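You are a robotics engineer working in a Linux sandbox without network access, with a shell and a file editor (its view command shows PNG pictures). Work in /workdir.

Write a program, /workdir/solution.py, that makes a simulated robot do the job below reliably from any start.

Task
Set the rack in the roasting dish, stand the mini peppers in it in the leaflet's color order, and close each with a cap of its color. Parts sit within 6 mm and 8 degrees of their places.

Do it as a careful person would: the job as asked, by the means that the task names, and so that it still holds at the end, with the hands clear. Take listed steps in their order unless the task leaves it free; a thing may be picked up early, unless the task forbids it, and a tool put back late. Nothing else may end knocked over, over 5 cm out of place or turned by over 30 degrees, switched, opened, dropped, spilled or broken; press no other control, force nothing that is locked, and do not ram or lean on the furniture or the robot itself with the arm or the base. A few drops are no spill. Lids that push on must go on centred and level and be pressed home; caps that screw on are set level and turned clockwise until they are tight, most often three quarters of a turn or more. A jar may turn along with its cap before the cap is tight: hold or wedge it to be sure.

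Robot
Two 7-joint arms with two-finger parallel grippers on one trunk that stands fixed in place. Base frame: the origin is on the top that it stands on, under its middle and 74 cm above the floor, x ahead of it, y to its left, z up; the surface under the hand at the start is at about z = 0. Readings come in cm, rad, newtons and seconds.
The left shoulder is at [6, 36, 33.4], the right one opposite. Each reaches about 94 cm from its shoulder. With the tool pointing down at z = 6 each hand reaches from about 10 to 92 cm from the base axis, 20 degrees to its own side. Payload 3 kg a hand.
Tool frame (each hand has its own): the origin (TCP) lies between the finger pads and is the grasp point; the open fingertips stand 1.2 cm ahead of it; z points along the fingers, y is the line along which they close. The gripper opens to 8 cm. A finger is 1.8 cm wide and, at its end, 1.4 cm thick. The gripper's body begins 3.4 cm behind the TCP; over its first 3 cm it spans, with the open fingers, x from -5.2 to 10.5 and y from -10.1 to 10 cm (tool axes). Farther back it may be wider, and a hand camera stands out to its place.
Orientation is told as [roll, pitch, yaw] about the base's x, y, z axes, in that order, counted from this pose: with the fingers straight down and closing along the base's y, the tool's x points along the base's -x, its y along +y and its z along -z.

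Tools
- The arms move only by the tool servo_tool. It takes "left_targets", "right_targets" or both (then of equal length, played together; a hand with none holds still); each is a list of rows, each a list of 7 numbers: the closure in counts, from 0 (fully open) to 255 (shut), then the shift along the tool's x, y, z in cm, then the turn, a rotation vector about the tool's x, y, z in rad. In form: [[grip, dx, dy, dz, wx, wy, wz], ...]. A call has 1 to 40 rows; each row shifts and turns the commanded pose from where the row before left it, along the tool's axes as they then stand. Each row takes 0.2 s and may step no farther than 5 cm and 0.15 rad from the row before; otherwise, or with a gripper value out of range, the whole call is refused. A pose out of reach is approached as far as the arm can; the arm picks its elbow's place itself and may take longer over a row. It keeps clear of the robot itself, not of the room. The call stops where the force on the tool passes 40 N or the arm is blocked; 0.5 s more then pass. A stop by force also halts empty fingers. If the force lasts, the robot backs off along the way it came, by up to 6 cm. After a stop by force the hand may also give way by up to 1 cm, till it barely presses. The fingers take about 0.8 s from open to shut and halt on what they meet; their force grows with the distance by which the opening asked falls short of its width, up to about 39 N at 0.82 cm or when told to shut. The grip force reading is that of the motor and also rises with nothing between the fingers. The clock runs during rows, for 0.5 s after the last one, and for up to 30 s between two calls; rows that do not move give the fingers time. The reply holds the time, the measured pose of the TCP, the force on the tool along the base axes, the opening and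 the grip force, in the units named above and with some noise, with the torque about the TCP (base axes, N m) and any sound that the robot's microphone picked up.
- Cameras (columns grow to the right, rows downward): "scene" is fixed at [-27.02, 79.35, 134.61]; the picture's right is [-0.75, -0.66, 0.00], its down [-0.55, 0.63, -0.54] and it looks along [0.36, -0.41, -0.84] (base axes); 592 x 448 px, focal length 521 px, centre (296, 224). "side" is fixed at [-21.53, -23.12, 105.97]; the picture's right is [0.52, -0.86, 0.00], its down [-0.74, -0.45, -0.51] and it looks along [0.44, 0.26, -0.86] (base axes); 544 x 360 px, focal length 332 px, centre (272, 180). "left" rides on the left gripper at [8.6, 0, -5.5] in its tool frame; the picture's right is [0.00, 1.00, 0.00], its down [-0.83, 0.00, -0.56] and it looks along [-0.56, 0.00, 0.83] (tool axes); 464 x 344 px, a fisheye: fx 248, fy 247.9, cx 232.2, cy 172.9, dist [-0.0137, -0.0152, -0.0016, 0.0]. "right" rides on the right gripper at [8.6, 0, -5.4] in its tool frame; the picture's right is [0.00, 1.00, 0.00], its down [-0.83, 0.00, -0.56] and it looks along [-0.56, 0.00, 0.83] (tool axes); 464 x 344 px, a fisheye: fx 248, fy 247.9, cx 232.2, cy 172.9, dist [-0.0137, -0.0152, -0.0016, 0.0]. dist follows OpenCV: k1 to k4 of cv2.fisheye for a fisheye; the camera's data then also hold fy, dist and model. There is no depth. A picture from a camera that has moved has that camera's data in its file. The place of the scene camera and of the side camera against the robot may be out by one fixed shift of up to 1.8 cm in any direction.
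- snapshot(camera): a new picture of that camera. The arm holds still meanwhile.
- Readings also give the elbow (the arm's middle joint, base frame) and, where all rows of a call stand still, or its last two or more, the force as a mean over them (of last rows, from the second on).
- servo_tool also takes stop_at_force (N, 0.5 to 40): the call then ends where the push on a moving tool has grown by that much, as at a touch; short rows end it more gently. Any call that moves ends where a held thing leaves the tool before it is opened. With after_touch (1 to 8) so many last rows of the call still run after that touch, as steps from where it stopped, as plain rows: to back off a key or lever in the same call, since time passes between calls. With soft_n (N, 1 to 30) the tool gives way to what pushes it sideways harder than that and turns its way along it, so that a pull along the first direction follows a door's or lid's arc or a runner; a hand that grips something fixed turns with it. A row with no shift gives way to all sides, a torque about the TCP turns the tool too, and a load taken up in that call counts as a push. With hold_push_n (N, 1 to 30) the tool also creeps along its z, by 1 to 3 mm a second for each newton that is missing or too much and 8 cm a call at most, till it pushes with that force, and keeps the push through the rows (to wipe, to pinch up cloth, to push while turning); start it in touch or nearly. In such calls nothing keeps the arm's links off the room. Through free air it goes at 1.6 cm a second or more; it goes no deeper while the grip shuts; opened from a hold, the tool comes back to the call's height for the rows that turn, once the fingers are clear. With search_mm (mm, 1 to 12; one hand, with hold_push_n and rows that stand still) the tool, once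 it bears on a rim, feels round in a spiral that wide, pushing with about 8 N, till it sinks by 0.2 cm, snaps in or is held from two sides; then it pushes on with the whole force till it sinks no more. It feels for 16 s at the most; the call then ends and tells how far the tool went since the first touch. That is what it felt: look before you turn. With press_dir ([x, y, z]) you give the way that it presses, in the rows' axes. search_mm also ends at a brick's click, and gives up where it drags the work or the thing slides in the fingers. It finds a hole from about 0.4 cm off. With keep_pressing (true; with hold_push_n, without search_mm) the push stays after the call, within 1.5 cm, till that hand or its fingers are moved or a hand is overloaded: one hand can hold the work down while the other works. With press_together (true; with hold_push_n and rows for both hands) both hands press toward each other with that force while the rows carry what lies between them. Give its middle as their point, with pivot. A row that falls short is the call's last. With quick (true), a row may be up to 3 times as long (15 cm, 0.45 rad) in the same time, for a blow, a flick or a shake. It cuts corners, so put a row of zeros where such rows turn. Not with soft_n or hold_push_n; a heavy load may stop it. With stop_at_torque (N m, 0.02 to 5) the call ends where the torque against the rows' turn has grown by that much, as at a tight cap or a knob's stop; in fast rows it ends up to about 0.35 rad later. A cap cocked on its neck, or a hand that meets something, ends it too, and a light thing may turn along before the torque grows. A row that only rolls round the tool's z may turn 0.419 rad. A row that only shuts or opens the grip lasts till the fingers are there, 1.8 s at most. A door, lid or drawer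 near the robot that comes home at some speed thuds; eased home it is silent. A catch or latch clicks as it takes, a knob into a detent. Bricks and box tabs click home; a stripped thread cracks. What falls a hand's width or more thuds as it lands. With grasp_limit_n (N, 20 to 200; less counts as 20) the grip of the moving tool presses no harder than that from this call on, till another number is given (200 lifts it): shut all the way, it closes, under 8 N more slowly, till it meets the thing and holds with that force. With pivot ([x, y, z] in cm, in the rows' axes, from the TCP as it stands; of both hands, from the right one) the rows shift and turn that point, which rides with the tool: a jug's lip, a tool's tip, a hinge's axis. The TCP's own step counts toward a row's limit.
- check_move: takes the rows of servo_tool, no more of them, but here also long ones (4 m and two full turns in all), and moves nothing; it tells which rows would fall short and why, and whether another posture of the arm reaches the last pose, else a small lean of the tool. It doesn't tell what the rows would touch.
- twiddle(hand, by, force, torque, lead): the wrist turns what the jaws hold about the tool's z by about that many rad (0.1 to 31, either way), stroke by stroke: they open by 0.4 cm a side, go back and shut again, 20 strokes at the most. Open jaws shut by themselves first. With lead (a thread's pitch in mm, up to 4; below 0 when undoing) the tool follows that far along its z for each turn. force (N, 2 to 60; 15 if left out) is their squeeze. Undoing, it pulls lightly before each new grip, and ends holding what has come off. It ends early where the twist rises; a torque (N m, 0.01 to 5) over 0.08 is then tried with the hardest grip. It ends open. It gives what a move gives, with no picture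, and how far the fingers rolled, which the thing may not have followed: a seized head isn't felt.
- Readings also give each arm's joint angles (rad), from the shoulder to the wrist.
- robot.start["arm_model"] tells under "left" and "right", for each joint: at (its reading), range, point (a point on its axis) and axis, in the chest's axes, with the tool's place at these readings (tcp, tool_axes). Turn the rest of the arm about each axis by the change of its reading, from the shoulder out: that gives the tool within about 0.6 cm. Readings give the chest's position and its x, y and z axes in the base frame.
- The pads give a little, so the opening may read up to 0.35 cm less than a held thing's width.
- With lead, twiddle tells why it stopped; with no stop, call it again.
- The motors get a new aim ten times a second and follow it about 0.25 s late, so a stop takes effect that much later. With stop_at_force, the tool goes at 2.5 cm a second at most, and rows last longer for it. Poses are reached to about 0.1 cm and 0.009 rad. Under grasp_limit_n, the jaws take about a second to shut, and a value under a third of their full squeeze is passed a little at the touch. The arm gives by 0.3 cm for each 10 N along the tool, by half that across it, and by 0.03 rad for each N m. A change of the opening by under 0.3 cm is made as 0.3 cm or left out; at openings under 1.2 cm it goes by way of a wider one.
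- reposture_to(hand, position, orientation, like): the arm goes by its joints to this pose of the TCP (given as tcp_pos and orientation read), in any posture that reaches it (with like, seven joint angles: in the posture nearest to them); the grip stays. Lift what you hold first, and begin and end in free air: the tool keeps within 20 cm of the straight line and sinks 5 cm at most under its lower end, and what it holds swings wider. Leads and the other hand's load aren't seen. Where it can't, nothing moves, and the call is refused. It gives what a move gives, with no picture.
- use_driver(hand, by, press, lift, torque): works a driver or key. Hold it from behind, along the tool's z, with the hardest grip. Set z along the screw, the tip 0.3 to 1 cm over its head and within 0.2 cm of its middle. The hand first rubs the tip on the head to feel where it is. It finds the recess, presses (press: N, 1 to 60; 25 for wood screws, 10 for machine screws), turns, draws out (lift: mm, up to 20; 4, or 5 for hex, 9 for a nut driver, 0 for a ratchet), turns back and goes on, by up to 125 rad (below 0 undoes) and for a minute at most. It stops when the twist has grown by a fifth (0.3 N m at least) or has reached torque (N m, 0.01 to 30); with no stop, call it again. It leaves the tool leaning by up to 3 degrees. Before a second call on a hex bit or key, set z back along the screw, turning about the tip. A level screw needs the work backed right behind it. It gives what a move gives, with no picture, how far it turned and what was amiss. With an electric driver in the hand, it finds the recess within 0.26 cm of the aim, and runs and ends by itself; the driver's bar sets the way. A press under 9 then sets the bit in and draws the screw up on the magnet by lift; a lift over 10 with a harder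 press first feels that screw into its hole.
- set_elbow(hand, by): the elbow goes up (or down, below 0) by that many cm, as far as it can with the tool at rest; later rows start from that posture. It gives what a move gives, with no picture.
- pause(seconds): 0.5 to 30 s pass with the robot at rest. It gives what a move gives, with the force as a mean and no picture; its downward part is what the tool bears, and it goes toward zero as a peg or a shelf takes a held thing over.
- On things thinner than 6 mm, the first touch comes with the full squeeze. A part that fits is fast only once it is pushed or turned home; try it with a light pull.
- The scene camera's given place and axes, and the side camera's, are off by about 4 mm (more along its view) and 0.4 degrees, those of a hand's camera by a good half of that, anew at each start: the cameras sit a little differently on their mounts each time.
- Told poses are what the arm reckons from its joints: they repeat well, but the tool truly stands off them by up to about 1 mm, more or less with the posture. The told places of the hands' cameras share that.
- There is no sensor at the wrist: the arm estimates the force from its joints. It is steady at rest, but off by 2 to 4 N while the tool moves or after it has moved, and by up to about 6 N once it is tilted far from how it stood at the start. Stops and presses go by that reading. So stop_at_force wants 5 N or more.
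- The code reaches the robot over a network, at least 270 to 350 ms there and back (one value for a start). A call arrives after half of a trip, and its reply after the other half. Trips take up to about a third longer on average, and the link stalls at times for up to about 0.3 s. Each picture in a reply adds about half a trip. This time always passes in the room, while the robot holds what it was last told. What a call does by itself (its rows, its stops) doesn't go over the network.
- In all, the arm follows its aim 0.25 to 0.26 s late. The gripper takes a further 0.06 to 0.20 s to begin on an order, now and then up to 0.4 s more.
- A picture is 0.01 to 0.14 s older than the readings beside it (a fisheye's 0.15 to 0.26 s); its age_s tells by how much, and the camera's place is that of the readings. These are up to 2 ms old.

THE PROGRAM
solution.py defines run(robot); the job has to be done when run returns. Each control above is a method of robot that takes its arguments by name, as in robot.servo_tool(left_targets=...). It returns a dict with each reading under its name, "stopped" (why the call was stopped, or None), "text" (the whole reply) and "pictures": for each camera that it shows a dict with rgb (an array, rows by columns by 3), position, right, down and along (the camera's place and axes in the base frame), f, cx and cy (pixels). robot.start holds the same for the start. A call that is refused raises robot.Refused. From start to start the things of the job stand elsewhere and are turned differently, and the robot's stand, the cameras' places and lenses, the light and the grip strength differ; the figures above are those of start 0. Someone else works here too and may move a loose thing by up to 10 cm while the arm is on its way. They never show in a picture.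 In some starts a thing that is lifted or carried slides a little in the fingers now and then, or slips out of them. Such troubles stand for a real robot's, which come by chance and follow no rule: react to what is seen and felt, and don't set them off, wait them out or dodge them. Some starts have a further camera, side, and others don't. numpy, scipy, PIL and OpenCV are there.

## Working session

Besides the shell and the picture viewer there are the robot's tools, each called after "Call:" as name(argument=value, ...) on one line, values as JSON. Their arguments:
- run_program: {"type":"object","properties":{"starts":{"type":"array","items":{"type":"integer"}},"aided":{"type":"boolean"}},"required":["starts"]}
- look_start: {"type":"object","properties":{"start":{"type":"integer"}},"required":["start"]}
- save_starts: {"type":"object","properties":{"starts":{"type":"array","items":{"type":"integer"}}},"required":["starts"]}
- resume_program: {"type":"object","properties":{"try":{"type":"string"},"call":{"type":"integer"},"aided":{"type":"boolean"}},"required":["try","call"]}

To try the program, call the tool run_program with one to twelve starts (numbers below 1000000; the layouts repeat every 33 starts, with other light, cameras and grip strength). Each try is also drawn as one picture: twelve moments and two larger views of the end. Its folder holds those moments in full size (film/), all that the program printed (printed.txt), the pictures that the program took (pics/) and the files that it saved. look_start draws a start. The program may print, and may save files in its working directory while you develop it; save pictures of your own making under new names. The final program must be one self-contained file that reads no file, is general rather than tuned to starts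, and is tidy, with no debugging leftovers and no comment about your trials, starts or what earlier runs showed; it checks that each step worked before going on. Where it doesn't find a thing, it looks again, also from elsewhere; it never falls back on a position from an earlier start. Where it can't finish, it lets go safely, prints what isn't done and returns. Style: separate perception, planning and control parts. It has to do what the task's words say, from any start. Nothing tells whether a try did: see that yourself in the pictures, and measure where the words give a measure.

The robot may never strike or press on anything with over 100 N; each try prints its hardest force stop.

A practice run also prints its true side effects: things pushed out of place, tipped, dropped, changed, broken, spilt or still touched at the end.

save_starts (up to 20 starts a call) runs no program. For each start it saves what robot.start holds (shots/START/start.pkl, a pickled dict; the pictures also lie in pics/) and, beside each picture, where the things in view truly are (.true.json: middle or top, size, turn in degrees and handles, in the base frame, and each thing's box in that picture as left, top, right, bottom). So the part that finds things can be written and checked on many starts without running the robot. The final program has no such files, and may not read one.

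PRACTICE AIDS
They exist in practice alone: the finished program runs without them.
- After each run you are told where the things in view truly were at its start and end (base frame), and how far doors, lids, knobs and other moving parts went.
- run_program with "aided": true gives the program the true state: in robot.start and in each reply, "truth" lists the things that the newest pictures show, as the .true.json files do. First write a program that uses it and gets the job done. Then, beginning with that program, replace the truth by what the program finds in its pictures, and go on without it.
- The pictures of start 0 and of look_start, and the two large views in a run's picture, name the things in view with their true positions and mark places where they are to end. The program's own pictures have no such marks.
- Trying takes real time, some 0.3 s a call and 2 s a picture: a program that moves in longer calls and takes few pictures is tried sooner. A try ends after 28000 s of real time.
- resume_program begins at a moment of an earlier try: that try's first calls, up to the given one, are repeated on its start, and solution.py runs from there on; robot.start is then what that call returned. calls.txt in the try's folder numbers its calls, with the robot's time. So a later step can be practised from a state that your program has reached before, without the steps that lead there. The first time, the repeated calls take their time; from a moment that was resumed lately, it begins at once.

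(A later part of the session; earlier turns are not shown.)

```bash
cd /workdir && cat src/25_things.py src/35_eyes.py
```

```text
# ----------------------------------------------------------------------------------------------
# Perception: dish, rack, boards, leaflet and walls
# ----------------------------------------------------------------------------------------------

ON_TABLE = springs((30, 30, 1e-3), (1e-4, 1e-4, 1.0))


@dataclass(frozen=True, eq=False)
class Outline:
    """Edges of a rigid thing. Each row has a point, the way along the edge and the way out."""
    edges: np.ndarray
    signal: str             # the map that is higher inside the edges, if any
    walled: bool = False    # whether walls go down from the edges and blur those that face the camera

    def at(self, T):
        """The edges' points and the ways along and out of them, for any array of poses."""
        along, out = (self.edges[:, column] @ np.swapaxes(T[..., :3, :3], -1, -2) for column in (1, 2))
        return apply(T, self.edges[:, 0]), along, out


def side(start, end, out, spacing=1.0):
    start, end = np.array(start, float), np.array(end, float)
    points = np.linspace(start, end, int(np.linalg.norm(end - start) / spacing) + 1)
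    return np.stack(np.broadcast_arrays(points, unit(end - start), np.array(out, float)), 1)


def rectangle(half, z, corner=1.0):
    x, y = half
    return np.concatenate([edge for s in (1, -1) for edge in (
        side((corner - x, s * y, z), (x - corner, s * y, z), (0, s, 0)),
        side((s * x, corner - y, z), (s * x, y - corner, z), (s, 0, 0)))])


def hole_edges():
    ring = circle(16)
    return np.concatenate([np.stack([(x, y, RACK_TOP) + HOLE_RADIUS * ring, np.cross(UP, ring), -ring], 1)
                           for x, y in HOLES])


def on_sheet(across, up):
    """Leaflet-frame points of the sheet, so far to the left of its middle and up from its foot."""
    return np.stack(np.broadcast_arrays(up * np.sin(SHEET_LEAN), across, up * np.cos(SHEET_LEAN)), -1)


def sheet_edges():
    half = SHEET_WIDTH / 2
    return np.concatenate([side(on_sheet(1 - half, 0), on_sheet(half - 1, 0), -on_sheet(0, 1))]
                          + [side(on_sheet(s * half, 1), on_sheet(s * half, 16), (0, s, 0)) for s in (1, -1)])


DISH_EDGES = Outline(rectangle(DISH_HALF, DISH_RIM, 1.5), "pale", walled=True)
RACK_EDGES = Outline(np.concatenate([rectangle(RACK_HALF, RACK_TOP), hole_edges()]), "pale")
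RACK_EDGES_IN_DISH = Outline(hole_edges(), None)
BOARD_EDGES = [Outline(rectangle(half, BOARD_TOP), "light", walled=True) for half in BOARD_HALVES]
SHEET_EDGES = Outline(sheet_edges(), "pale")
WALL_EDGES = Outline(np.concatenate([side((0, 2, 0), (0, 45, 0), (1, 0, 0)),
                                     side((-2, 0, 0), (-45, 0, 0), (0, -1, 0))]), "dark")


def outline_edges(outline, view, T, reach, covered):
    points, along, out = outline.at(T)
    sight = unit(points - view.eye)
    normals = unit(np.cross(along, sight))
    normals *= np.sign(dot(normals, out))[:, None]
    pixels = view.project(points[:, None] + normals[:, None] * np.array([-1, 0, 1])[:, None] * (reach + 0.2))
    free = ~lookup(covered, pixels, outside=1).any(-1) & (sight[:, 2] < -0.45)
    if outline.walled:
        free &= dot(out, sight) * points[:, 2] > -0.15
    if free.sum() < 8:
        return None

    def contrast(spots):
        change = np.linalg.norm([falls(channel, spots) for channel in view.rgb], axis=0)
        level = lookup(view.rgb[1], spots).mean(-1, keepdims=True) + 10
        if outline.signal is None:
            return change / level
        return change / level * ramp(gaussian_filter1d(falls(view.maps[outline.signal], spots), 3.0), -0.02, 0.06)

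    return find_edges(view, points[free], normals[free], reach, contrast)


def cover(view):
    """Where the gripper or something colourful hides what lies behind."""
    return view.blind | view.carried | (view.colours[DULL] < 0.5)


def gather_outline(outline, views, T, reach):
    found = [outline_edges(outline, view, T, reach, cover(view)) for view in views]
    return [edges for edges in found if edges is not None]


def refine_outline(outline, views, T, stiffness=ON_TABLE, reaches=(1.5, 1.0, 0.6, 0.4, 0.3)):
    return fit_pose(T, partial(gather_outline, outline, views), lambda _: T, stiffness, reaches)


def support(outline, views, T):
    """The share of the outline's visible points at which the pictures have an edge."""
    found = gather_outline(outline, views, T, 0.6)
    hits = sum(np.sum((np.abs(edges.offsets) < 0.3) & (edges.weights > 0)) for edges in found)
    return hits / (sum(len(edges.points) for edges in found) + 15)


def contrasts(outline, view, spots, margin):
    """For each spot (x, y, yaw): the mean contrast across the outline's edges, at most 1."""
    coarse = replace(outline, edges=outline.edges[::3])
    signal = np.where(cover(view), np.nan, cv2.GaussianBlur(view.maps[outline.signal], (0, 0), 1.5))
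    scores = []
    for chunk in np.array_split(spots, len(spots) // 2000 + 1):
        points, _, out = coarse.at(flat_pose(*chunk.T))
        inside, outside = (lookup(signal, view.project(points + way * margin * out), np.nan) for way in (-1, 1))
        scores.append(np.mean(np.nan_to_num(np.clip((inside - outside) / 0.4, -1, 1)), -1))
    return np.concatenate(scores)


def locate(outline, views, spots, taken=()):
    """The best pose on the table among and between the spots, clear of the poses taken; and its support."""
    for T in taken:
        spots = spots[np.linalg.norm(spots[:, :2] - T[:2, 3], axis=1) > 14.0]
    between = grid(np.arange(-1.5, 1.6, 0.75), np.arange(-1.5, 1.6, 0.75), np.radians(np.arange(-5, 5.1, 2.5)))
    best = None, 0.0
    for view in views:
        middles = apply(flat_pose(*spots.T), [outline.edges[:, 0].mean(0)])[:, 0]
        near = spots[np.linalg.norm(view.project(middles) - view.centre, axis=1) < 0.7 * view.focal[0]]
        if len(near) == 0:
            continue
        for spot in near[np.argsort(-contrasts(outline, view, near, 1.6))[:4]]:
            spot = spot + between[np.argmax(contrasts(outline, view, spot + between, 0.7))]
            T = refine_outline(outline, views, flat_pose(*spot))
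            best = max(best, (T, support(outline, views, T)), key=itemgetter(1))
    return best


def read_order(view, leaflet):
    """The colour of each hole in the leaflet's drawing from above, or None if it isn't clear."""
    middles = grid(np.arange(-17, 17, 0.2), np.arange(2, 22, 0.2))
    dots = HOLES * PLAN_SCALE * (-1, 1)
    gaps = np.vstack([dots + (1.2, 0), dots - (1.2, 0), dots * (1, 0)])
    ring = 0.4 * circle(8)[:, :2]

    def pixels(spots):
        return view.project(on_sheet(spots[..., 0], spots[..., 1]) @ leaflet[:3, :3].T + leaflet[:3, 3])

    vivid = (1 - view.colours[DULL]) * (1 - view.blind)
    in_dots = lookup(vivid, pixels(middles[:, None, None] + dots[:, None] + ring)).mean(-1)
    score = (in_dots.mean(1) + in_dots.min(1)) / 2 - lookup(vivid, pixels(middles[:, None] + gaps)).mean(1)
    if score.max() < 0.5:
        return None
    middle = middles[score > score.max() - 0.05].mean(0)
    u, v = (lookup(channel, pixels(middle + dots[:, None] + ring), order=1).mean(-1) for channel in view.chroma)
    by_hue = np.argsort(np.arctan2(v, u))
    if np.diff(np.arctan2(v, u)[by_hue])[1::2].min() < 0.1:
        return None
    return [COLOURS[rank // 2] for rank in np.argsort(by_hue)]


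def calibrate(views, things):
    """Find how one camera sits on its mount, from views of things with (outline, pose) on the table."""
    poses, mount = [T for _, T in things], np.eye(4)
    stiffness = block_diag(springs((0.3, 0.3, 0.3), (0.005, 0.005, 0.005)), *[ON_TABLE] * len(things))
    for reach in (1.0, 0.7, 0.5, 0.4, 0.3, 0.3):
        rows, found = [], []
        for slot, ((outline, _), T) in enumerate(zip(things, poses), 1):
            for edges in gather_outline(outline, views, T, reach):
                block = np.zeros((len(edges.points), len(things) + 1, 6))
                block[:, 0] = -edges.levers(edges.view.eye) @ np.kron(np.eye(2), edges.view.told[:3, :3])
                block[:, slot] = edges.levers(T[:3, 3])
                rows.append(block.reshape(len(block), -1))
                found.append(edges)
        pull = np.r_[difference(np.eye(4), mount), np.zeros(6 * len(things))]
        step = least_squares(np.vstack(rows), np.concatenate([e.offsets for e in found]),
                             np.concatenate([e.weights for e in found]), stiffness, pull, reach).reshape(-1, 6)
        mount, poses = nudged(mount, step[0]), [nudged(T, change) for T, change in zip(poses, step[1:])]
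        for view in views:
            view.frame = view.told @ mount
    return mount, poses


# ----------------------------------------------------------------------------------------------
# Perception: keeping the world up to date
# ----------------------------------------------------------------------------------------------

GOOD_SUPPORT = 0.5
STAYS_PUT = springs((0.2, 0.2, 1e-3), (1e-4, 1e-4, 0.015))


def table_spots(yaws):
    return grid(np.arange(10, 72, 2), np.arange(-64, 92, 2), np.radians(yaws))


def find_furnishings(world, views):
    """Look for whichever of rack, dish, boards, leaflet and walls is still unknown."""
    def find(outline, spots, taken=()):
        T, share = locate(outline, views, spots, [T for T in taken if T is not None])
        return T if share > GOOD_SUPPORT else None

    any_way = table_spots(np.arange(-180, 0, 7.5))
    if world.rack is None:
        world.rack = find(RACK_EDGES, any_way)
    if world.dish is None:
        world.dish = find(DISH_EDGES, any_way, [world.rack])
    for half, outline in zip(BOARD_HALVES, BOARD_EDGES):
        if half not in dict(world.boards):
            board = find(outline, any_way, [world.rack, world.dish, *dict(world.boards).values()])
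            world.boards += [] if board is None else [(half, board)]
    if world.leaflet is None:
        world.leaflet = find(SHEET_EDGES, table_spots(np.arange(-45, 46, 7.5)))
    corner = find(WALL_EDGES, grid(np.arange(56, 100, 2), np.arange(-90, -40, 2), [0]))
    if corner is not None:
        world.corner = corner[:2, 3]


def track(outline, view, T, may_jump=True):
    """The pose of a flat thing after a new picture: a little sharper, or found anew if it was moved."""
    def in_sight(found):
        return sum(len(edges.points) for edges in found) >= 30

    if not in_sight(gather_outline(outline, [view], T, 0.6)):
        return T
    sharper = refine_outline(outline, [view], T, STAYS_PUT, (0.6, 0.4, 0.3))
    share = support(outline, [view], sharper)
    if share < 0.6 and may_jump:
        around = grid(np.arange(-12, 13, 1.5), np.arange(-12, 13, 1.5), np.radians(np.arange(-30, 31, 6)))
        found, new_share = locate(outline, [view], around + (*T[:2, 3], yaw_of(T)))
        if new_share > max(0.6, share + 0.2):
            return found
    return sharper if share > 0.4 else T


def update_furnishings(world, view):
    """Follow dish, rack and boards; what stands in a dish that was moved goes along with it."""
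    seated = world.rack_seated()
    dish = track(DISH_EDGES, view, world.dish)
    if np.linalg.norm(difference(dish, world.dish) * (1, 1, 0, 0, 0, 15)) > 0.6:
        move = dish @ np.linalg.inv(world.dish)
        world.rack = move @ world.rack if seated else world.rack
        for part in world.parts:
            if within(world.dish, DISH_HALF, part.centre):
                part.pose, part.views = move @ part.pose, []
    world.dish = dish
    if world.rack is not None:
        world.rack = track(RACK_EDGES_IN_DISH if seated else RACK_EDGES, view, world.rack, may_jump=not seated)
    world.boards = [(half, track(BOARD_EDGES[BOARD_HALVES.index(half)], view, board)) for half, board in world.boards]


def find_in_hand(world, view, part):
    """A carried part as the picture of the hand that holds it shows it; it may have slid."""
    expected = part.pose
    if part.shape is RACK:
        stiffness = springs((0.4, 0.4, 0.4), (0.05, 0.05, 0.1))
        T = refine_outline(replace(RACK_EDGES, signal=None), [view], expected, stiffness, (1.0, 0.7, 0.5, 0.3, 0.2, 0.2))
        return replace(part, pose=T, score=support(replace(RACK_EDGES, signal=None), [view], T))
    stiffness = springs((0.3, 0.1, 0.3), (0.1, 0.25, 0.1), view.tool[:3, :3])
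    spin = np.r_[0, 0, 0, expected[:3, 2]]
    stiffness -= 0.98 * np.outer(stiffness @ spin, stiffness @ spin) / (spin @ stiffness @ spin)
    backdrop = Backdrop(replace(world, rack=None), view, part, world.parts)
    return fit_part(part, [backdrop], (0.8, 0.6, 0.4, 0.3, 0.2, 0.2), lambda _: expected, stiffness)


def mark_carried(view, part):
    """Rule the carried part out of a picture, so that it isn't taken for something on the table."""
    points = grid(*[(-half - 0.3, half + 0.3) for half in RACK_HALF], (0, RACK_TOP))
    if part.shape is RACK:
        points = apply(part.pose, np.linspace(points[:, None], points[None], 9).reshape(-1, 3))
    else:
        points = part.centre + 1.15 * (body_points(part) - part.centre)
    if dot(unit(part.centre - view.eye), view.frame[:3, 2]) > 0.2:
        view.fill(view.carried, points, 1)
```

```bash
cd /workdir && cat src/30_parts.py
```

```text
# ----------------------------------------------------------------------------------------------
# Perception: peppers and caps
# ----------------------------------------------------------------------------------------------

AT_REST = springs((3.0, 3.0, 0.25), (0.12, 0.12, 0.6))
SIGHT_RANGE, FAIR_MATCH, VIEWS_KEPT = 55.0, 0.68, 3
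CROSS = cv2.getStructuringElement(cv2.MORPH_CROSS, (3, 3))


@lru_cache
def mesh(profile, lobes=0.0):
    ring = circle(40) * (1 + lobes * np.cos(np.arange(40) * 4 * 2 * np.pi / 40))[:, None]
    return np.vstack([ring * radius + (0, 0, height) for height, radius in profile])


def body_points(part):
    extra = [mesh(PLUG), mesh(STEM)] if part.shape is CAP else []
    return apply(part.pose, np.vstack([mesh(part.shape.profile, LOBES)] + extra))


def within(T, half, points):
    return np.all(np.abs(to_local(T, points)[..., :2]) < half, -1)


def pieces(world, part, eye):
    """What is seen of a part, as convex pieces from back to front: (points, colour label)."""
    label, eye = LABELS[part.colour], to_local(part.pose, eye)
    skin = apply(part.pose, mesh(part.shape.profile, LOBES))
    if part.shape is CAP:
        plug, calyx, stem = (apply(part.pose, mesh(profile)) for profile in (PLUG, CALYX, STEM))
        if eye[2] < PLUG[1][0]:
            return [(stem, UNSURE), (skin, label), (plug, DULL)]
        return [(skin, label), (calyx, GREEN if label == GREEN else DULL), (stem, UNSURE)]
    if world.rack is not None and within(world.rack, RACK_HALF, part.centre):
        skin[:, 2] = np.maximum(skin[:, 2], world.rack[2, 3] + RACK_TOP)
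    if unit(eye - (0, 0, PEPPER_HEIGHT))[2] < 0.25:
        return [(skin, label)]
    return [(skin, label), (apply(part.pose, mesh(MOUTH, LOBES)), HOLLOW)]


def contour(view, points, count):
    """Evenly spaced points on the outline of a convex piece, and the ways out of it."""
    pixels = view.project(points)
    hull = cv2.convexHull(pixels.astype(np.float32), returnPoints=False)[:, 0]
    hull = np.r_[hull, hull[0]]
    run = np.r_[0, np.cumsum(np.linalg.norm(np.diff(pixels[hull], axis=0), axis=1))]
    spots = np.stack([np.interp((np.arange(count) + 0.5) * run[-1] / count, run, column)
                      for column in points[hull].T], -1)
    along = np.diff(points[hull], axis=0)[np.searchsorted(run, (np.arange(count) + 0.5) * run[-1] / count) - 1]
    normals = unit(np.cross(along, spots - view.eye))
    return spots, normals * np.sign(dot(normals, spots - points.mean(0)))[:, None]


class Backdrop:
    """One picture as the setting of one part: the other parts behind it, and all that hides it."""

    def __init__(self, world, view, part, others):
        self.world, self.view = world, view
        self.behind, self.hidden = np.full(view.blind.shape, DULL, np.uint8), view.blind | view.carried
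        sight, distance = unit(part.centre - view.eye), np.linalg.norm(part.centre - view.eye)
        for other in sorted(others, key=lambda other: -np.linalg.norm(other.centre - view.eye)):
            offset = other.centre - view.eye
            if dot(unit(offset), sight) < np.cos(min(12 / np.linalg.norm(offset), 1.0)):
                continue
            for points, label in pieces(world, other, view.eye):
                if np.linalg.norm(offset) < distance:
                    view.fill(self.hidden, points, 1)
                else:
                    view.fill(self.behind, points, label)

    def visible_share(self, part):
        offset = part.centre - self.view.eye
        if np.linalg.norm(offset) > SIGHT_RANGE or behind_leaflet(self.world, self.view.eye, part.centre):
            return 0.0
        return 1 - lookup(self.hidden, self.view.project(body_points(part)), outside=1).mean()

    def labels(self, drawn):
        image = self.behind.copy()
        for points, label in drawn:
            self.view.fill(image, points, label)
        return image

    def edges(self, part, reach):
        drawn = pieces(self.world, part, self.view.eye)
        image = self.labels(drawn)
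        outlines = [contour(self.view, points, int(8 * np.ptp(points, axis=0).max()))
                    for points, label in drawn if label != UNSURE]
        points, normals = (np.vstack(column) for column in zip(*outlines))
        pixels = self.view.project(points)
        across = 2.0 * unit(self.view.project(points + 0.1 * normals) - pixels)
        inside, outside = lookup(image, pixels - across), lookup(image, pixels + across)
        keep = (inside != outside) & (np.maximum(inside, outside) != UNSURE)
        keep &= lookup(self.hidden, pixels - across, 1) + lookup(self.hidden, pixels + across, 1) == 0
        if keep.sum() < 6:
            return None
        points, normals, inside, outside = points[keep], normals[keep], inside[keep], outside[keep]
        on_rim = (to_local(part.pose, points)[:, 2] > PEPPER_HEIGHT - 0.1) & (drawn[-1][1] == HOLLOW) & (inside != HOLLOW)

        def contrast(spots):
            fall = np.zeros((UNSURE,) + spots.shape[:2])
            for label in {*inside, *outside} - {DULL, HOLLOW}:
                fall[label] = falls(self.view.colours[label], spots) / 3
            signal = fall[inside, np.arange(len(spots))] - fall[outside, np.arange(len(spots))]
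            darkening = falls(self.view.maps["bright"], spots) / 2
            signal[on_rim] = np.maximum(signal, darkening)[on_rim]
            if reach < 0.7:
                signal[inside == HOLLOW] = -darkening[inside == HOLLOW]
            return signal

        return find_edges(self.view, points, normals, reach, contrast)

    def match(self, part):
        """The overlap of the part's skin with its colour in the picture, from 0 to 1."""
        label, drawn = LABELS[part.colour], pieces(self.world, part, self.view.eye)
        own, near, rim = (np.zeros_like(self.hidden) for _ in range(3))
        for points, _ in drawn:
            self.view.fill(own, points, 1)
            self.view.fill(near, points + 0.4 * (points - points.mean(0)), 1)
        if drawn[-1][1] == HOLLOW:
            self.view.fill(rim, apply(part.pose, mesh(PEPPER.profile[-1:], LOBES)), 1)
        image = self.labels(drawn)
        crisp = cv2.morphologyEx(image, cv2.MORPH_GRADIENT, CROSS) == 0
        spots = np.nonzero(near & ~self.hidden & (own | (self.behind == DULL)) & (image != UNSURE) & crisp)
        skin, hollow, on_rim = image[spots] == label, image[spots] == HOLLOW, (rim[spots] > 0) & (image[spots] == label)
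        colour, bright = self.view.colours[label][spots], self.view.maps["bright"][spots]
        seen, stray = ramp(colour, 0.15, 0.6), ramp(colour, 0.4, 0.9) * (1 - 0.5 * own[spots])
        doubt = ramp(seen[skin].sum() / (skin.sum() + 1), 0.05, 0.25)
        if hollow.sum() > 10 and on_rim.sum() > 10:
            shade = np.median(bright[hollow])
            seen[on_rim] = np.maximum(seen, 0.85 * ramp(bright - shade, 0.3, 0.6))[on_rim]
            stray[hollow] *= ramp(bright[hollow] - np.median(bright[on_rim]), -0.45, -0.15)
            doubt *= 0.6 + 0.4 * ramp(np.median(bright[on_rim]) - shade, 0.0, 0.25)
        stem = self.view.colours[GREEN][(image == UNSURE) & (own > self.hidden)]
        if len(stem) > 20:
            doubt *= 0.6 + 0.4 * ramp(stem.mean(), 0.0, 0.08)
        return doubt * seen[skin].sum() / (skin.sum() + stray[~skin].sum() + 1)


def behind_leaflet(world, eye, point):
    if world.leaflet is None:
        return False
    x, y, z = to_local(world.leaflet, np.linspace(eye, point, 40)).T
    return np.any((np.abs(y) < SHEET_WIDTH / 2) & (x > z * np.tan(SHEET_LEAN)) & (x < SHEET_FOOT) & (z < 27))


def rest_levels(world, part, spot):
    """The heights at which the part's lowest point may rest near that spot."""
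    ring = spot + 1.5 * circle(8)
    levels = np.zeros(len(ring))
    for half, board in world.boards:
        levels[within(board, half, ring)] = BOARD_TOP
    if world.dish is not None:
        levels[within(world.dish, DISH_HALF, ring)] = DISH_FLOOR
    levels = set(levels)
    if world.rack is not None and within(world.rack, RACK_HALF, spot):
        levels.add(world.rack[2, 3] + RACK_TOP)
    for other in world.parts:
        if part.shape is CAP and other.shape is PEPPER and np.linalg.norm(other.centre[:2] - spot[:2]) < 2.6:
            levels.add(other.pose[2, 3] + PEPPER_HEIGHT - PLUG[1][0])
    return np.array(sorted(levels))


def settled(world, part, T):
    """The pose, drawn toward a height and a tilt at which the part rests if it is near them."""
    def attraction(misses, width):
        miss = misses[np.argmin(np.abs(misses))]
        return miss / (1 + (miss / width) ** 4)

    lowest = min(body_points(replace(part, pose=T))[::2], key=itemgetter(2))
    drop = attraction(rest_levels(world, part, lowest) - lowest[2], 0.9)
    tip = attraction(np.array(part.shape.rests) - tilt_of(T), 0.15)
    return nudged(T, np.r_[0, 0, drop, tip * unit(np.cross(UP, T[:3, 2]))])


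def fit_part(part, backdrops, reaches, anchor=None, stiffness=AT_REST):
    """The part moved onto its edges in the pictures, and scored by the last of them."""
    def gather(T, reach):
        found = [backdrop.edges(replace(part, pose=T), reach) for backdrop in backdrops]
        return [edges for edges in found if edges is not None]

    anchor = anchor or partial(settled, backdrops[0].world, part)
    fitted = replace(part, pose=fit_pose(part.pose, gather, anchor, stiffness, reaches),
                     views=[backdrop.view for backdrop in backdrops])
    fitted.score = backdrops[-1].match(fitted)
    return fitted


def corroborate(world, part, others, earlier):
    """Sharpen a part found in one picture by the earlier ones that agree. Also gives its merit."""
    chosen = [Backdrop(world, part.views[-1], part, others)]
    single = part.score
    for view in sorted(earlier, key=lambda view: np.linalg.norm(view.eye - part.centre)):
        backdrop = Backdrop(world, view, part, others)
        if (len(chosen) == VIEWS_KEPT or any(np.linalg.norm(view.eye - b.view.eye) < 3.0 for b in chosen)
                or backdrop.visible_share(part) < 0.6 or backdrop.match(part) < 0.3):
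            continue
        joint = fit_part(part, [backdrop] + chosen, (0.8, 0.5, 0.4, 0.3))
        if joint.score > single - 0.05 and backdrop.match(joint) > FAIR_MATCH:
            part, chosen = joint, [backdrop] + chosen
    return part, sum(backdrop.match(part) - 0.5 for backdrop in chosen)


def guesses(world, view, pixel, colour):
    """Every way in which a pepper or a cap could rest with its middle at that pixel, and its odds."""
    ways = [(PEPPER, 0, 1, 0.0), (PEPPER, 1, 8, -0.01), (PEPPER, 2, 1, -0.06), (CAP, 0, 1, 0.0), (CAP, 2, 5, -0.06)]
    for shape, rest, count, odds in ways:
        for heading in circle(count):
            tilt = shape.rests[rest]
            part = Part(shape, colour, axis_pose((0, 0, 0), np.sin(tilt) * heading + np.cos(tilt) * UP))
            above = part.centre[2] - body_points(part)[:, 2].min()
            levels = {level for z in (above, above + 5) for level in rest_levels(world, part, view.meet(pixel, z))}
            for level in levels:
                shift = view.meet(pixel, level + above) - part.centre
                yield replace(part, pose=pose(shift) @ part.pose), odds


def identify(world, view, pixel, colour, others, earlier):
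    """The part that best explains a patch of colour, or None."""
    tried = [(part, odds) for part, odds in guesses(world, view, pixel, colour)]
    backdrop = Backdrop(world, view, tried[0][0], others)
    if backdrop.visible_share(tried[0][0]) < 0.5:
        return None
    tried = [(fit_part(part, [backdrop], (1.2, 0.8, 0.5)), odds) for part, odds in tried]
    finalists = []
    for part, odds in sorted(tried, key=lambda entry: -entry[0].score - entry[1])[:4]:
        part = fit_part(part, [backdrop], (0.5, 0.4, 0.3))
        if part.score > FAIR_MATCH - 0.1:
            part, merit = corroborate(world, part, others, earlier)
            finalists.append((part, merit + odds))
    part = max(finalists, key=itemgetter(1), default=(None,))[0]
    return part if part and part.score > FAIR_MATCH else None


def warm_colour(view, mask):
    """Red or orange, told by the least glaring pixels of a patch."""
    u, v = view.chroma[:, mask]
    pure = u + v >= np.percentile(u + v, 70)
    return "orange" if np.mean(v[pure] - 0.6 * (u[pure] - 0.6)) > 0.08 else "red"


def patches(world, view, parts):
    """The middles and colours of the patches that none of the parts explains, the biggest first."""
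    free = view.blind | view.carried
    for part in parts:
        if dot(unit(part.centre - view.eye), view.frame[:3, 2]) > 0.3:
            for points, _ in pieces(world, part, view.eye):
                view.fill(free, points + 0.12 * (points - points.mean(0)), 1)
    found = []
    for colour, strength in zip((None, "yellow", "green"), view.colours):
        mask = ((strength > 0.5) & (free == 0)).astype(np.uint8)
        filled = np.zeros_like(mask)
        for outline in cv2.findContours(cv2.morphologyEx(mask, cv2.MORPH_CLOSE, np.ones((3, 3))),
                                        cv2.RETR_EXTERNAL, cv2.CHAIN_APPROX_SIMPLE)[0]:
            hull = cv2.convexHull(outline)
            span = np.linalg.norm(view.meet(outline[0, 0], 3.0) - view.eye) / view.focal[0]
            cv2.drawContours(filled, [hull if cv2.contourArea(hull) * span ** 2 < 36 else outline], -1, 1, cv2.FILLED)
        depth = cv2.GaussianBlur(cv2.distanceTransform(np.pad(filled, 1), cv2.DIST_L2, 5)[1:-1, 1:-1], (0, 0), 2)
        while depth.max() > 4:
            row, column = np.unravel_index(np.argmax(depth), depth.shape)
            radius, pixel = float(depth[row, column]), np.array([column, row], float)
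            spot = view.meet(pixel, 3.0)
            size = radius * np.linalg.norm(spot - view.eye) / view.focal[0]
            disc = cv2.circle(np.zeros_like(mask), (int(column), int(row)), int(1.6 * radius), 1, cv2.FILLED) > 0
            depth[disc] = 0
            if size > 1.1 and np.sum(disc & (mask > 0)) > 0.7 * radius ** 2 and spot[0] < world.corner[0] + 3:
                found.append((size, pixel, colour or warm_colour(view, disc & (mask > 0))))
    return [entry[1:] for entry in sorted(found, key=lambda entry: -entry[0])]


def update_parts(world, view, earlier):
    """Bring the known parts in line with a new picture: confirm, move, drop and add them."""
    for part in sorted(world.parts, key=lambda part: np.linalg.norm(part.centre - view.eye)):
        others = world.without(part).parts
        backdrop = Backdrop(world, view, part, others)
        if backdrop.visible_share(part) < 0.7:
            continue
        fresh = fit_part(part, [backdrop], (0.8, 0.5, 0.4, 0.3))
        if fresh.score < max(FAIR_MATCH, min(part.score, 0.85) - 0.12):
            world.parts.remove(part)
            earlier = [*earlier, *part.views]
            continue
        fresh = corroborate(world, fresh, others, part.views)[0]
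        part.pose, part.views, part.score = fresh.pose, fresh.views, fresh.score
    for pixel, colour in patches(world, view, world.parts):
        part = identify(world, view, pixel, colour, world.parts, earlier)
        if part:
            world.parts = [other for other in world.parts if np.linalg.norm(other.centre - part.centre) > 2.5] + [part]
```

```bash
cd /workdir && cat src/40_arm.py src/45_solids.py src/50_plan.py
```

```text
# ----------------------------------------------------------------------------------------------
# Planning: the arms and the room as solids
# ----------------------------------------------------------------------------------------------

def balls(points, radius):
    points = np.atleast_2d(np.asarray(points, float))
    return np.c_[points, np.full(len(points), radius)]


def hand_balls(gap):
    """The gripper as balls (x, y, z, radius) in the tool frame, at a given opening."""
    finger = np.vstack([balls(grid((-0.6, 0.0, 0.6), (0.35, 1.15), (0.9, 0.0)), 0.4),
                        balls(grid((-0.5, 0.5), (1.45,), (-1.0,)), 0.55),
                        balls(grid((-0.5, 0.5), (1.95,), (-1.9, -2.9)), 0.7)]) + (0, gap / 2, 0, 0)
    return np.vstack([
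        finger, finger * (1, -1, 1, 1),
        balls(grid((-0.9, 0.9), np.linspace(-9.2, 9.2, 13), (-4.6,)), 1.2),
        balls(grid((0.0,), np.linspace(-7.8, 7.8, 7), (-6.6, -9.0)), 2.9),
        balls(grid((-4.6, -3.4), (-1.1, 0.0, 1.1), (-4.7, -6.3, -7.8)), 0.75),
        balls(grid((9.2,), (-1.0, 0.0, 1.0), (-5.3,)), 0.75),
        balls(grid((9.3,), (-0.6, 0.6), (-6.5,)), 1.9),
        balls([(6.6, 0, -8.0), (4.6, 0, -9.0)], 1.1),
        balls([(0, 5.0, -14.0), (0, 7.6, -13.7), (0, -8.5, -12.0)], 2.4),
        balls([(0, 0, -14.0)], 5.0)])


class Arm:
    """Kinematics of one arm, for arrays of postures."""

    def __init__(self, start, hand):
        model = start["arm_model"][hand]
        chest = pose(start["chest position"], np.array(start["chest axes"], float).T)
        self.limits = np.array(model["range"], float)
        self.points = apply(chest, model["point"])
        self.axes = unit(np.array(model["axis"], float) @ chest[:3, :3].T)
        self.tool = chest @ pose(model["tcp"], np.array(model["tool_axes"], float).T)
        self.tool, self.points, self.axes = self.forward(-np.array(model["at"], float))
        self.shoulder = self.points[0]

    def forward(self, q):
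        """The tool's pose, and each joint's point and axis."""
        q = np.asarray(q, float)
        T, points, axes = pose(np.zeros(q.shape[:-1] + (3,))), [], []
        for joint, (point, axis) in enumerate(zip(self.points, self.axes)):
            points.append(T[..., :3, :3] @ point + T[..., :3, 3])
            axes.append(T[..., :3, :3] @ axis)
            R = turn(axis, q[..., joint])
            T = T @ pose(point - R @ point, R)
        return T @ self.tool, np.stack(points, -2), np.stack(axes, -2)

    def link_balls(self, q):
        """The arm's links from the shoulder to the wrist as balls, and the tool's pose."""
        tool, points, axes = self.forward(q)
        shoulder, top, elbow, wrist, flange = (points[..., j, :] for j in (0, 2, 3, 4, 6))
        mirror = np.sign(self.axes[4, 2])
        across, bend, fore, side = (mirror * axes[..., j, :] for j in (1, 3, 4, 5))
        along = tool[..., :3, 2]
        spots = [(shoulder + 6.5 * across, 6.4), (shoulder - 6.5 * across, 6.4),
                 (0.58 * shoulder + 0.42 * top, 6.2), (0.28 * shoulder + 0.72 * top, 6.2),
                 (elbow + 5.2 * bend, 6.0), (elbow - 5.2 * bend, 6.0),
                 (wrist - 29 * fore, 6.2), (wrist - 22 * fore + 1.5 * side, 6.0),
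                 (wrist - 15 * fore + 6.0 * side, 4.6), (wrist - 8 * fore + 8.0 * side, 4.2),
                 (wrist + 7.0 * side, 6.0), (wrist, 5.4),
                 (flange - 9.0 * along, 5.4), (flange - 14.5 * along, 5.6)]
        centres = np.stack([centre for centre, _ in spots], -2)
        radii = np.broadcast_to([radius for _, radius in spots], centres.shape[:-1])
        return np.concatenate([centres, radii[..., None]], -1), tool

    def slack(self, q):
        """How far each posture is from its nearest joint limit; the elbow's counts threefold."""
        room = np.minimum(q - self.limits[:, 0], self.limits[:, 1] - q)
        return np.min(room * (1, 1, 1, 3, 1, 1, 1), -1)

    def postures(self, tools, rolls=36):
        """All postures for each tool pose, the last joint swept: (index of the pose, posture)."""
        S, E, W = self.points[0], self.points[3], self.points[4]
        a = self.axes
        index = np.repeat(np.arange(len(tools)), rolls)
        q7 = np.tile(np.linspace(*(self.limits[6] + (0.15, -0.15)), rolls), len(tools))
        R7 = turn(a[6], -q7)
        link6 = tools[index] @ np.linalg.inv(self.tool) @ pose(self.points[6] - R7 @ self.points[6], R7)
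        reach = S - (link6[:, :3, :3] @ W + link6[:, :3, 3])
        upper, lower = np.linalg.norm(S - E), np.linalg.norm(W - E)
        inner = (upper ** 2 + lower ** 2 - dot(reach, reach)) / (2 * upper * lower)
        q4 = (angle_about(a[3], W - E, S - E) - np.arccos(np.clip(inner, -1, 1))) % (2 * np.pi)
        R4 = turn(a[3], q4)
        back = unit((S - E) @ R4 - (W - E))
        side, toward = link6[:, :3, :3] @ a[5], unit(reach)
        level = toward - dot(toward, side)[:, None] * side
        cosine = dot(back, a[4]) / np.linalg.norm(level, axis=-1)
        solvable = (np.abs(inner) < 1) & (np.abs(cosine) < 1)
        sine = np.sqrt(1 - np.clip(cosine, -1, 1) ** 2)

        def frame(u, v):
            normal = unit(np.cross(u, v))
            return np.stack([np.broadcast_to(u, normal.shape), normal, np.cross(u, normal)], -1)

        found = []
        for wrist_flip in (1, -1):
            fore = cosine[:, None] * unit(level) + wrist_flip * sine[:, None] * np.cross(side, unit(level))
            link4 = frame(fore, toward) @ np.swapaxes(frame(a[4], back), 1, 2)
            wrist = np.swapaxes(link4, 1, 2) @ link6[:, :3, :3]
            q5 = angle_about(a[4], a[5], wrist @ a[5])
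            q6 = angle_about(a[5], a[4], turn(a[4], -q5) @ wrist @ a[4])
            link3 = link4 @ np.swapaxes(R4, 1, 2)
            upper_axis = link3 @ a[2]
            for shoulder_flip in (1, -1):
                q2 = shoulder_flip * np.arccos(np.clip(dot(upper_axis, a[2]), -1, 1))
                q1 = angle_about(a[0], turn(a[1], q2) @ a[2], upper_axis)
                q3 = angle_about(a[2], a[1], turn(a[1], -q2) @ turn(a[0], -q1) @ link3 @ a[1])
                q = np.stack([q1, q2, q3, q4, q5, q6, q7], -1)
                keep = solvable & (self.slack(q) > 0.1)
                found.append((index[keep], q[keep]))
        return tuple(np.concatenate(column) for column in zip(*found))

    def follow(self, q, goals, steps=5):
        """The postures on straight tool paths to the goals, with the least joint motion."""
        q, track = np.array(q, float), []
        for step in range(steps + 1):
            tool, points, axes = self.forward(q)
            shift = goals[:, :3, 3] - tool[:, :3, 3]
            spin = Rotation.from_matrix(goals[:, :3, :3] @ np.swapaxes(tool[:, :3, :3], 1, 2)).as_rotvec()
            J = np.concatenate([np.cross(axes, tool[:, None, :3, 3] - points) / 30, axes], -1)
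            error = np.c_[shift / 30, spin] / max(steps - step, 1)
            gram = np.swapaxes(J, 1, 2) @ J + 1e-4 * np.eye(6)
            q = q + (J @ np.linalg.solve(gram, error[..., None]))[..., 0]
            track.append(q)
        return np.stack(track, 1)


class Solid:
    """A box, or with a radius a box or cylinder that is rounded about its z."""

    def __init__(self, frame, centre, half, radius=0.0):
        self.frame, self.half, self.radius = frame @ pose(centre), np.array(half, float), radius
        self.extent = np.abs(self.frame[:3, :3]) @ (self.half + (radius, radius, 0))

    def distance(self, points):
        over = np.abs(to_local(self.frame, points)) - self.half
        x, y, z = over[..., 0], over[..., 1], over[..., 2]
        side = np.hypot(np.maximum(x, 0), np.maximum(y, 0)) + np.minimum(np.maximum(x, y), 0) - self.radius
        return np.hypot(np.maximum(side, 0), np.maximum(z, 0)) + np.minimum(np.maximum(side, z), 0)


def clearance(solids, spheres, limit=6.0):
    """The least distance, up to the limit, between the solids and each set of balls."""
    centres, radii = spheres[..., :3], spheres[..., 3]
    least = np.full(radii.shape, limit)
    if radii.size == 0:
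        return least.min(-1)
    sets = tuple(range(radii.ndim - 1))
    low, high = (centres - radii[..., None]).min(sets), (centres + radii[..., None]).max(sets)
    for solid in solids:
        middle, reach = solid.frame[:3, 3], solid.extent + limit
        near = np.all((low < middle + reach) & (high > middle - reach), -1)
        if near.any():
            least[..., near] = np.minimum(least[..., near], solid.distance(centres[..., near, :]) - radii[..., near])
    return least.min(-1)


def placed(T, spheres):
    centres = apply(T, spheres[:, :3])
    return np.concatenate([centres, np.broadcast_to(spheres[:, 3:], centres.shape[:-1] + (1,))], -1)


def part_solids(part):
    if part.shape is RACK:
        return [Solid(part.pose, (0, 0, RACK_TOP / 2), (*RACK_HALF, RACK_TOP / 2)),
                Solid(part.pose, (0, 0, KNOB_TOP / 2), (0, 0, KNOB_TOP / 2), KNOB_RADIUS)]
    if part.shape is PEPPER:
        return [Solid(part.pose, (0, 0, 3.4), (0, 0, 2.2), 2.6), Solid(part.pose, (0, 0, 0.6), (0, 0, 0.6), 2.1)]
    return [Solid(part.pose, (0, 0, 0.8), (0, 0, 0.8), 2.45), Solid(part.pose, (0, 0, 1.8), (0, 0, 0.25), 1.9),
            Solid(part.pose, (0, 0, 2.9), (0, 0, 1.0), 0.7)]


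def part_balls(shape):
    """A part as balls in its own frame."""
    if shape is RACK:
        return balls(grid(np.linspace(-15.6, 15.6, 13), np.linspace(-7.9, 7.9, 7), (1.2,)), 1.3)
    if shape is PEPPER:
        return np.vstack([balls([(0, 0, 1.9)], 1.9), balls(1.3 * circle(8) + (0, 0, 4.4), 1.3)])
    return np.vstack([balls(1.75 * circle(10) + (0, 0, 1.3), 0.6), balls([(0, 0, 3.2)], 0.7)])


def dish_solids(dish):
    (long, wide), high, wall = DISH_HALF, DISH_RIM / 2, DISH_WALL / 2
    solids = [Solid(dish, (0, 0, DISH_FLOOR / 2), (long, wide, DISH_FLOOR / 2))]
    for side in (1, -1):
        solids += [Solid(dish, (0, side * (wide - wall), high), (long, wall, high)),
                   Solid(dish, (side * (long - wall), 0, high), (wall, wide, high)),
                   Solid(dish, (side * (long + 1.5), 0, high), (1.5, 4.3, high))]
    return solids


def leaflet_solids(leaflet):
    """The sheet, the back and the foot of the leaflet's stand; its frame has x pointing into it."""
    half = SHEET_WIDTH / 2 + 0.3
    sheet = leaflet @ pose(rotation=turn((0, 1, 0), SHEET_LEAN))
    return [Solid(sheet, (1.0, 0, SHEET_HEIGHT / 2), (1.3, half, SHEET_HEIGHT / 2 + 0.3)),
            Solid(leaflet, (SHEET_FOOT - 4.5, 0, 13.0), (4.5, half, 13.0)),
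            Solid(leaflet, (SHEET_FOOT / 2 + 2, 0, 4.0), (SHEET_FOOT / 2 - 2, half, 4.0))]


def room_solids(world):
    """The table, the two walls and the camera pole between the arms."""
    wall_x, wall_y = world.corner
    pole = axis_pose((0.8, 0, 0), (-0.185, 0, 1))
    return [Solid(pose(), (0, 0, -50), (300, 300, 50)),
            Solid(pose(), (wall_x + 50, 0, 0), (50, 300, 300)),
            Solid(pose(), (0, wall_y - 50, 0), (300, 50, 300)),
            Solid(pole, (0, 0, 55), (0, 0, 55), 3.5),
            Solid(pose(), (-1, 0, 5.5), (3, 0, 5.5), 5.0)]


def base_solids(arm):
    foot = pose((*arm.shoulder[:2], 0))
    return [Solid(foot, (0, 0, 15), (0, 0, 15), 6.0), Solid(foot, (-4, 0, 6), (4, 0, 6), 7.0),
            Solid(foot, (-5, 0, 1.5), (6, 5, 1.5), 4.8)]


def world_solids(world):
    """Everything on and round the table. Until the leaflet is found, wide bounds stand in for it."""
    solids = room_solids(world)
    if world.leaflet is None:
        solids.append(Solid(pose((41, 20, 0), turn((0, 1, 0), SHEET_LEAN)), (10, 0, 15), (10, 40, 15)))
        solids.append(Solid(pose(), (0, 0, 4), (300, 300, 4)))
    else:
        solids += leaflet_solids(world.leaflet)
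    if world.dish is not None:
        solids += dish_solids(world.dish)
    if world.rack is not None:
        solids += part_solids(Part(RACK, "steel", world.rack))
    solids += [Solid(board, (0, 0, BOARD_TOP / 2), (*half, BOARD_TOP / 2)) for half, board in world.boards]
    for part in world.parts:
        solids += part_solids(part)
    return solids


# ----------------------------------------------------------------------------------------------
# Planning: postures and paths
# ----------------------------------------------------------------------------------------------

LINK_MARGIN, SELF_MARGIN, PATH_MARGIN = 1.5, 1.0, 2.0
JOINT_WEIGHTS = np.array([1.0, 1.0, 1.0, 1.0, 0.7, 0.7, 0.5])
CAMERA_MOUNT = pose((8.6, 0, -5.5), np.array([(0, 1, 0), (-0.827, 0, -0.562), (-0.562, 0, 0.827)]).T)


def travel(q_from, q_to):
    return np.linalg.norm((q_from - q_to) * JOINT_WEIGHTS, axis=-1)


class Space:
    """The free space of one arm, with the other arm standing still."""

    def __init__(self, arms, hand, postures, solids):
        other = HANDS[1 - HANDS.index(hand)]
        links, tool = arms[other].link_balls(postures[other])
        self.hand, self.arm, self.q = hand, arms[hand], postures[hand]
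        self.column = base_solids(self.arm)
        self.solids = (solids + base_solids(arms[other])
                       + [Solid(pose(), ball[:3], (0, 0, 0.85 * ball[3]), ball[3]) for ball in links]
                       + [Solid(tool, (3.0, 0, -7.5), (8.3, 10.4, 8.8))])

    def hand_room(self, tools, spheres):
        return clearance(self.solids + self.column, placed(tools, spheres))

    def arm_room(self, q):
        """How far the links keep from the room and from the arm itself, beyond their margins."""
        links, tool = self.arm.link_balls(q)
        outline = np.vstack([balls(grid((0,), (-7.6, 0, 7.6), (-6.5,)), 3.4), balls([(9.2, 0, -6.4)], 2.1),
                             balls([(0, 7.6, -13.7)], 2.4)])
        far_end = np.concatenate([links[..., 10:, :], placed(tool, outline)], -2)
        apart = far_end[..., :, None, :] - links[..., None, :4, :] * (1, 1, 1, -1)
        own = np.min(np.linalg.norm(apart[..., :3], axis=-1) - apart[..., 3], (-1, -2))
        own = np.minimum(own, clearance(self.column, links[..., 8:, :]))
        return np.minimum(clearance(self.solids, links) - LINK_MARGIN, own - SELF_MARGIN)

    def strain(self, q, room):
        """The cost of a posture: near an obstacle, near a joint limit or with the wrist twisted."""
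        return (0.25 * np.maximum(3.0 - room, 0) ** 2 + 6.0 * np.maximum(0.4 - self.arm.slack(q), 0)
                + 0.15 * (q[..., 2] ** 2 + q[..., 4] ** 2))

    def stances(self, tools, rolls=36):
        """The free postures for the tool poses: (index of the pose, posture, cost)."""
        index, q = self.arm.postures(tools, rolls)
        room = self.arm_room(q)
        free = room > 0
        return index[free], q[free], self.strain(q[free], room[free])

    def passable(self, q_from, q_to, spheres, margin, keep_level):
        q = np.linspace(q_from, q_to, 3 + int(np.abs(q_to - q_from).max() / 0.035))
        tools = self.arm.forward(q)[0]
        points = tools[:, :3, 3]
        if points[:, 2].min() < points[[0, -1], 2].min() - 4.0:
            return False
        if np.linalg.norm(points - np.linspace(points[0], points[-1], len(q)), axis=1).max() > 17.0:
            return False
        if keep_level and dot(tools[:, 2, :3], tools[0, 2, :3]).min() < np.cos(keep_level):
            return False
        room = self.arm_room(q)
        if room.min() < min(0.0, room[0] - 0.1, room[-1] - 0.1):
            return False
        room = self.hand_room(tools, spheres)
        return room.min() >= min(margin, room[0] - 0.1, room[-1] - 0.1)

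    def route(self, goal, spheres, rng, barred=(), keep_level=None):
        """Postures to go through, joint by joint, from the present one to the goal; or None."""
        ends = np.array([self.q, goal])
        tools = self.arm.forward(ends)[0]
        lifted = [self.arm.follow(ends, raised(tools, height))[:, -1] for height in (6, 14, 24)]
        for spread in (0.15, 0.35, 0.7):
            anchors = np.concatenate([ends] + lifted)
            share = rng.random((160, 1))
            extra = (share * anchors[0::2][rng.integers(4, size=160)]
                     + (1 - share) * anchors[1::2][rng.integers(4, size=160)] + rng.normal(0, spread, (160, 7)))
            extra = np.concatenate(lifted + [extra])
            free = (self.arm.slack(extra) > 0.1) & (self.arm_room(extra) > 0.5)
            free &= self.hand_room(self.arm.forward(extra)[0], spheres) > PATH_MARGIN + 0.5
            nodes = np.concatenate([ends, extra[free][:70]])
            path = self.search(nodes, spheres, barred, keep_level)
            if path is not None:
                return path
        return None

    def search(self, nodes, spheres, barred, keep_level):
        """The shortest way from node 0 to node 1; edges are checked only once they are on it."""
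        lengths = travel(nodes[:, None], nodes[None]) + 0.4
        for q_from, q_to in barred:
            lengths[np.outer(travel(nodes, q_from) < 0.1, travel(nodes, q_to) < 0.1)] = np.inf
        checked = set()
        for _ in range(150):
            before = dijkstra(np.where(np.isfinite(lengths), lengths, 0), indices=0, return_predecessors=True)[1]
            if before[1] < 0:
                return None
            path = [1]
            while path[0] != 0:
                path.insert(0, before[path[0]])
            for edge in zip(path, path[1:]):
                if edge not in checked and not self.passable(*nodes[list(edge)], spheres, PATH_MARGIN, keep_level):
                    lengths[edge] = lengths[edge[::-1]] = np.inf
                    break
                checked.add(edge)
            else:
                return nodes[path[1:]]
        return None

    def rest(self, corner):
        """A posture with the hand drawn up and out of the other arm's way."""
        x, y, z = self.arm.shoulder
        spots = [(x + ahead, max(y + np.sign(y) * 25, corner[1] + 17), z + 10) for ahead in (30, 36)]
        _, q, strain = self.stances(pose(spots, TOOL_DOWN))
        return q[np.argmin(strain + 0.3 * np.abs(q[:, 6]))] if len(q) else self.q

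    def lookouts(self, target, distance, spheres, slant=0.0, heading=None, away_from=None, count=4):
        """Postures, best first, whose camera sees the target from about that distance.

        slant is the angle of the line of sight from the vertical; heading, if given, is the way
        that the camera faces; away_from is a point that the camera should keep well off.
        """
        headings = np.arange(16) * np.pi / 8 if heading is None else heading + np.array([0, -0.2, 0.2])
        options = grid(headings, slant + np.array([0, -0.25, 0.25]), (1.0, 1.25, 1.6))
        facing = turn(UP, options[:, 0])
        sight = facing @ turn((0, 1, 0), -options[:, 1]) @ -UP
        pitch = np.radians(34 - 8) - options[:, 1]
        tools = pose(rotation=facing @ turn((0, 1, 0), pitch) @ TOOL_DOWN)
        eyes = np.asarray(target) - sight * distance * options[:, 2:]
        tools[:, :3, 3] = eyes - tools[:, :3, :3] @ CAMERA_MOUNT[:3, 3]
        cost = 4.0 * np.abs(options[:, 1] - slant) + 4.0 * (options[:, 2] - 1)
        if heading is not None:
            cost += 3.0 * np.abs(options[:, 0] - heading)
        if away_from is not None:
            cost += 12.0 * np.maximum(dot(-sight, unit(np.asarray(away_from) - target)) - 0.75, 0)
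        free = np.flatnonzero(self.hand_room(tools, spheres) > PATH_MARGIN + 1.0)
        index, q, strain = self.stances(tools[free], rolls=24)
        total = cost[free[index]] + strain + travel(q, self.q)
        return distinct(q[np.argsort(total)], count)


def distinct(postures, count):
    """The first few postures that differ clearly from each other."""
    chosen = []
    while len(postures) and len(chosen) < count:
        chosen.append(postures[0])
        postures = postures[travel(postures, postures[0]) > 0.5]
    return chosen
```

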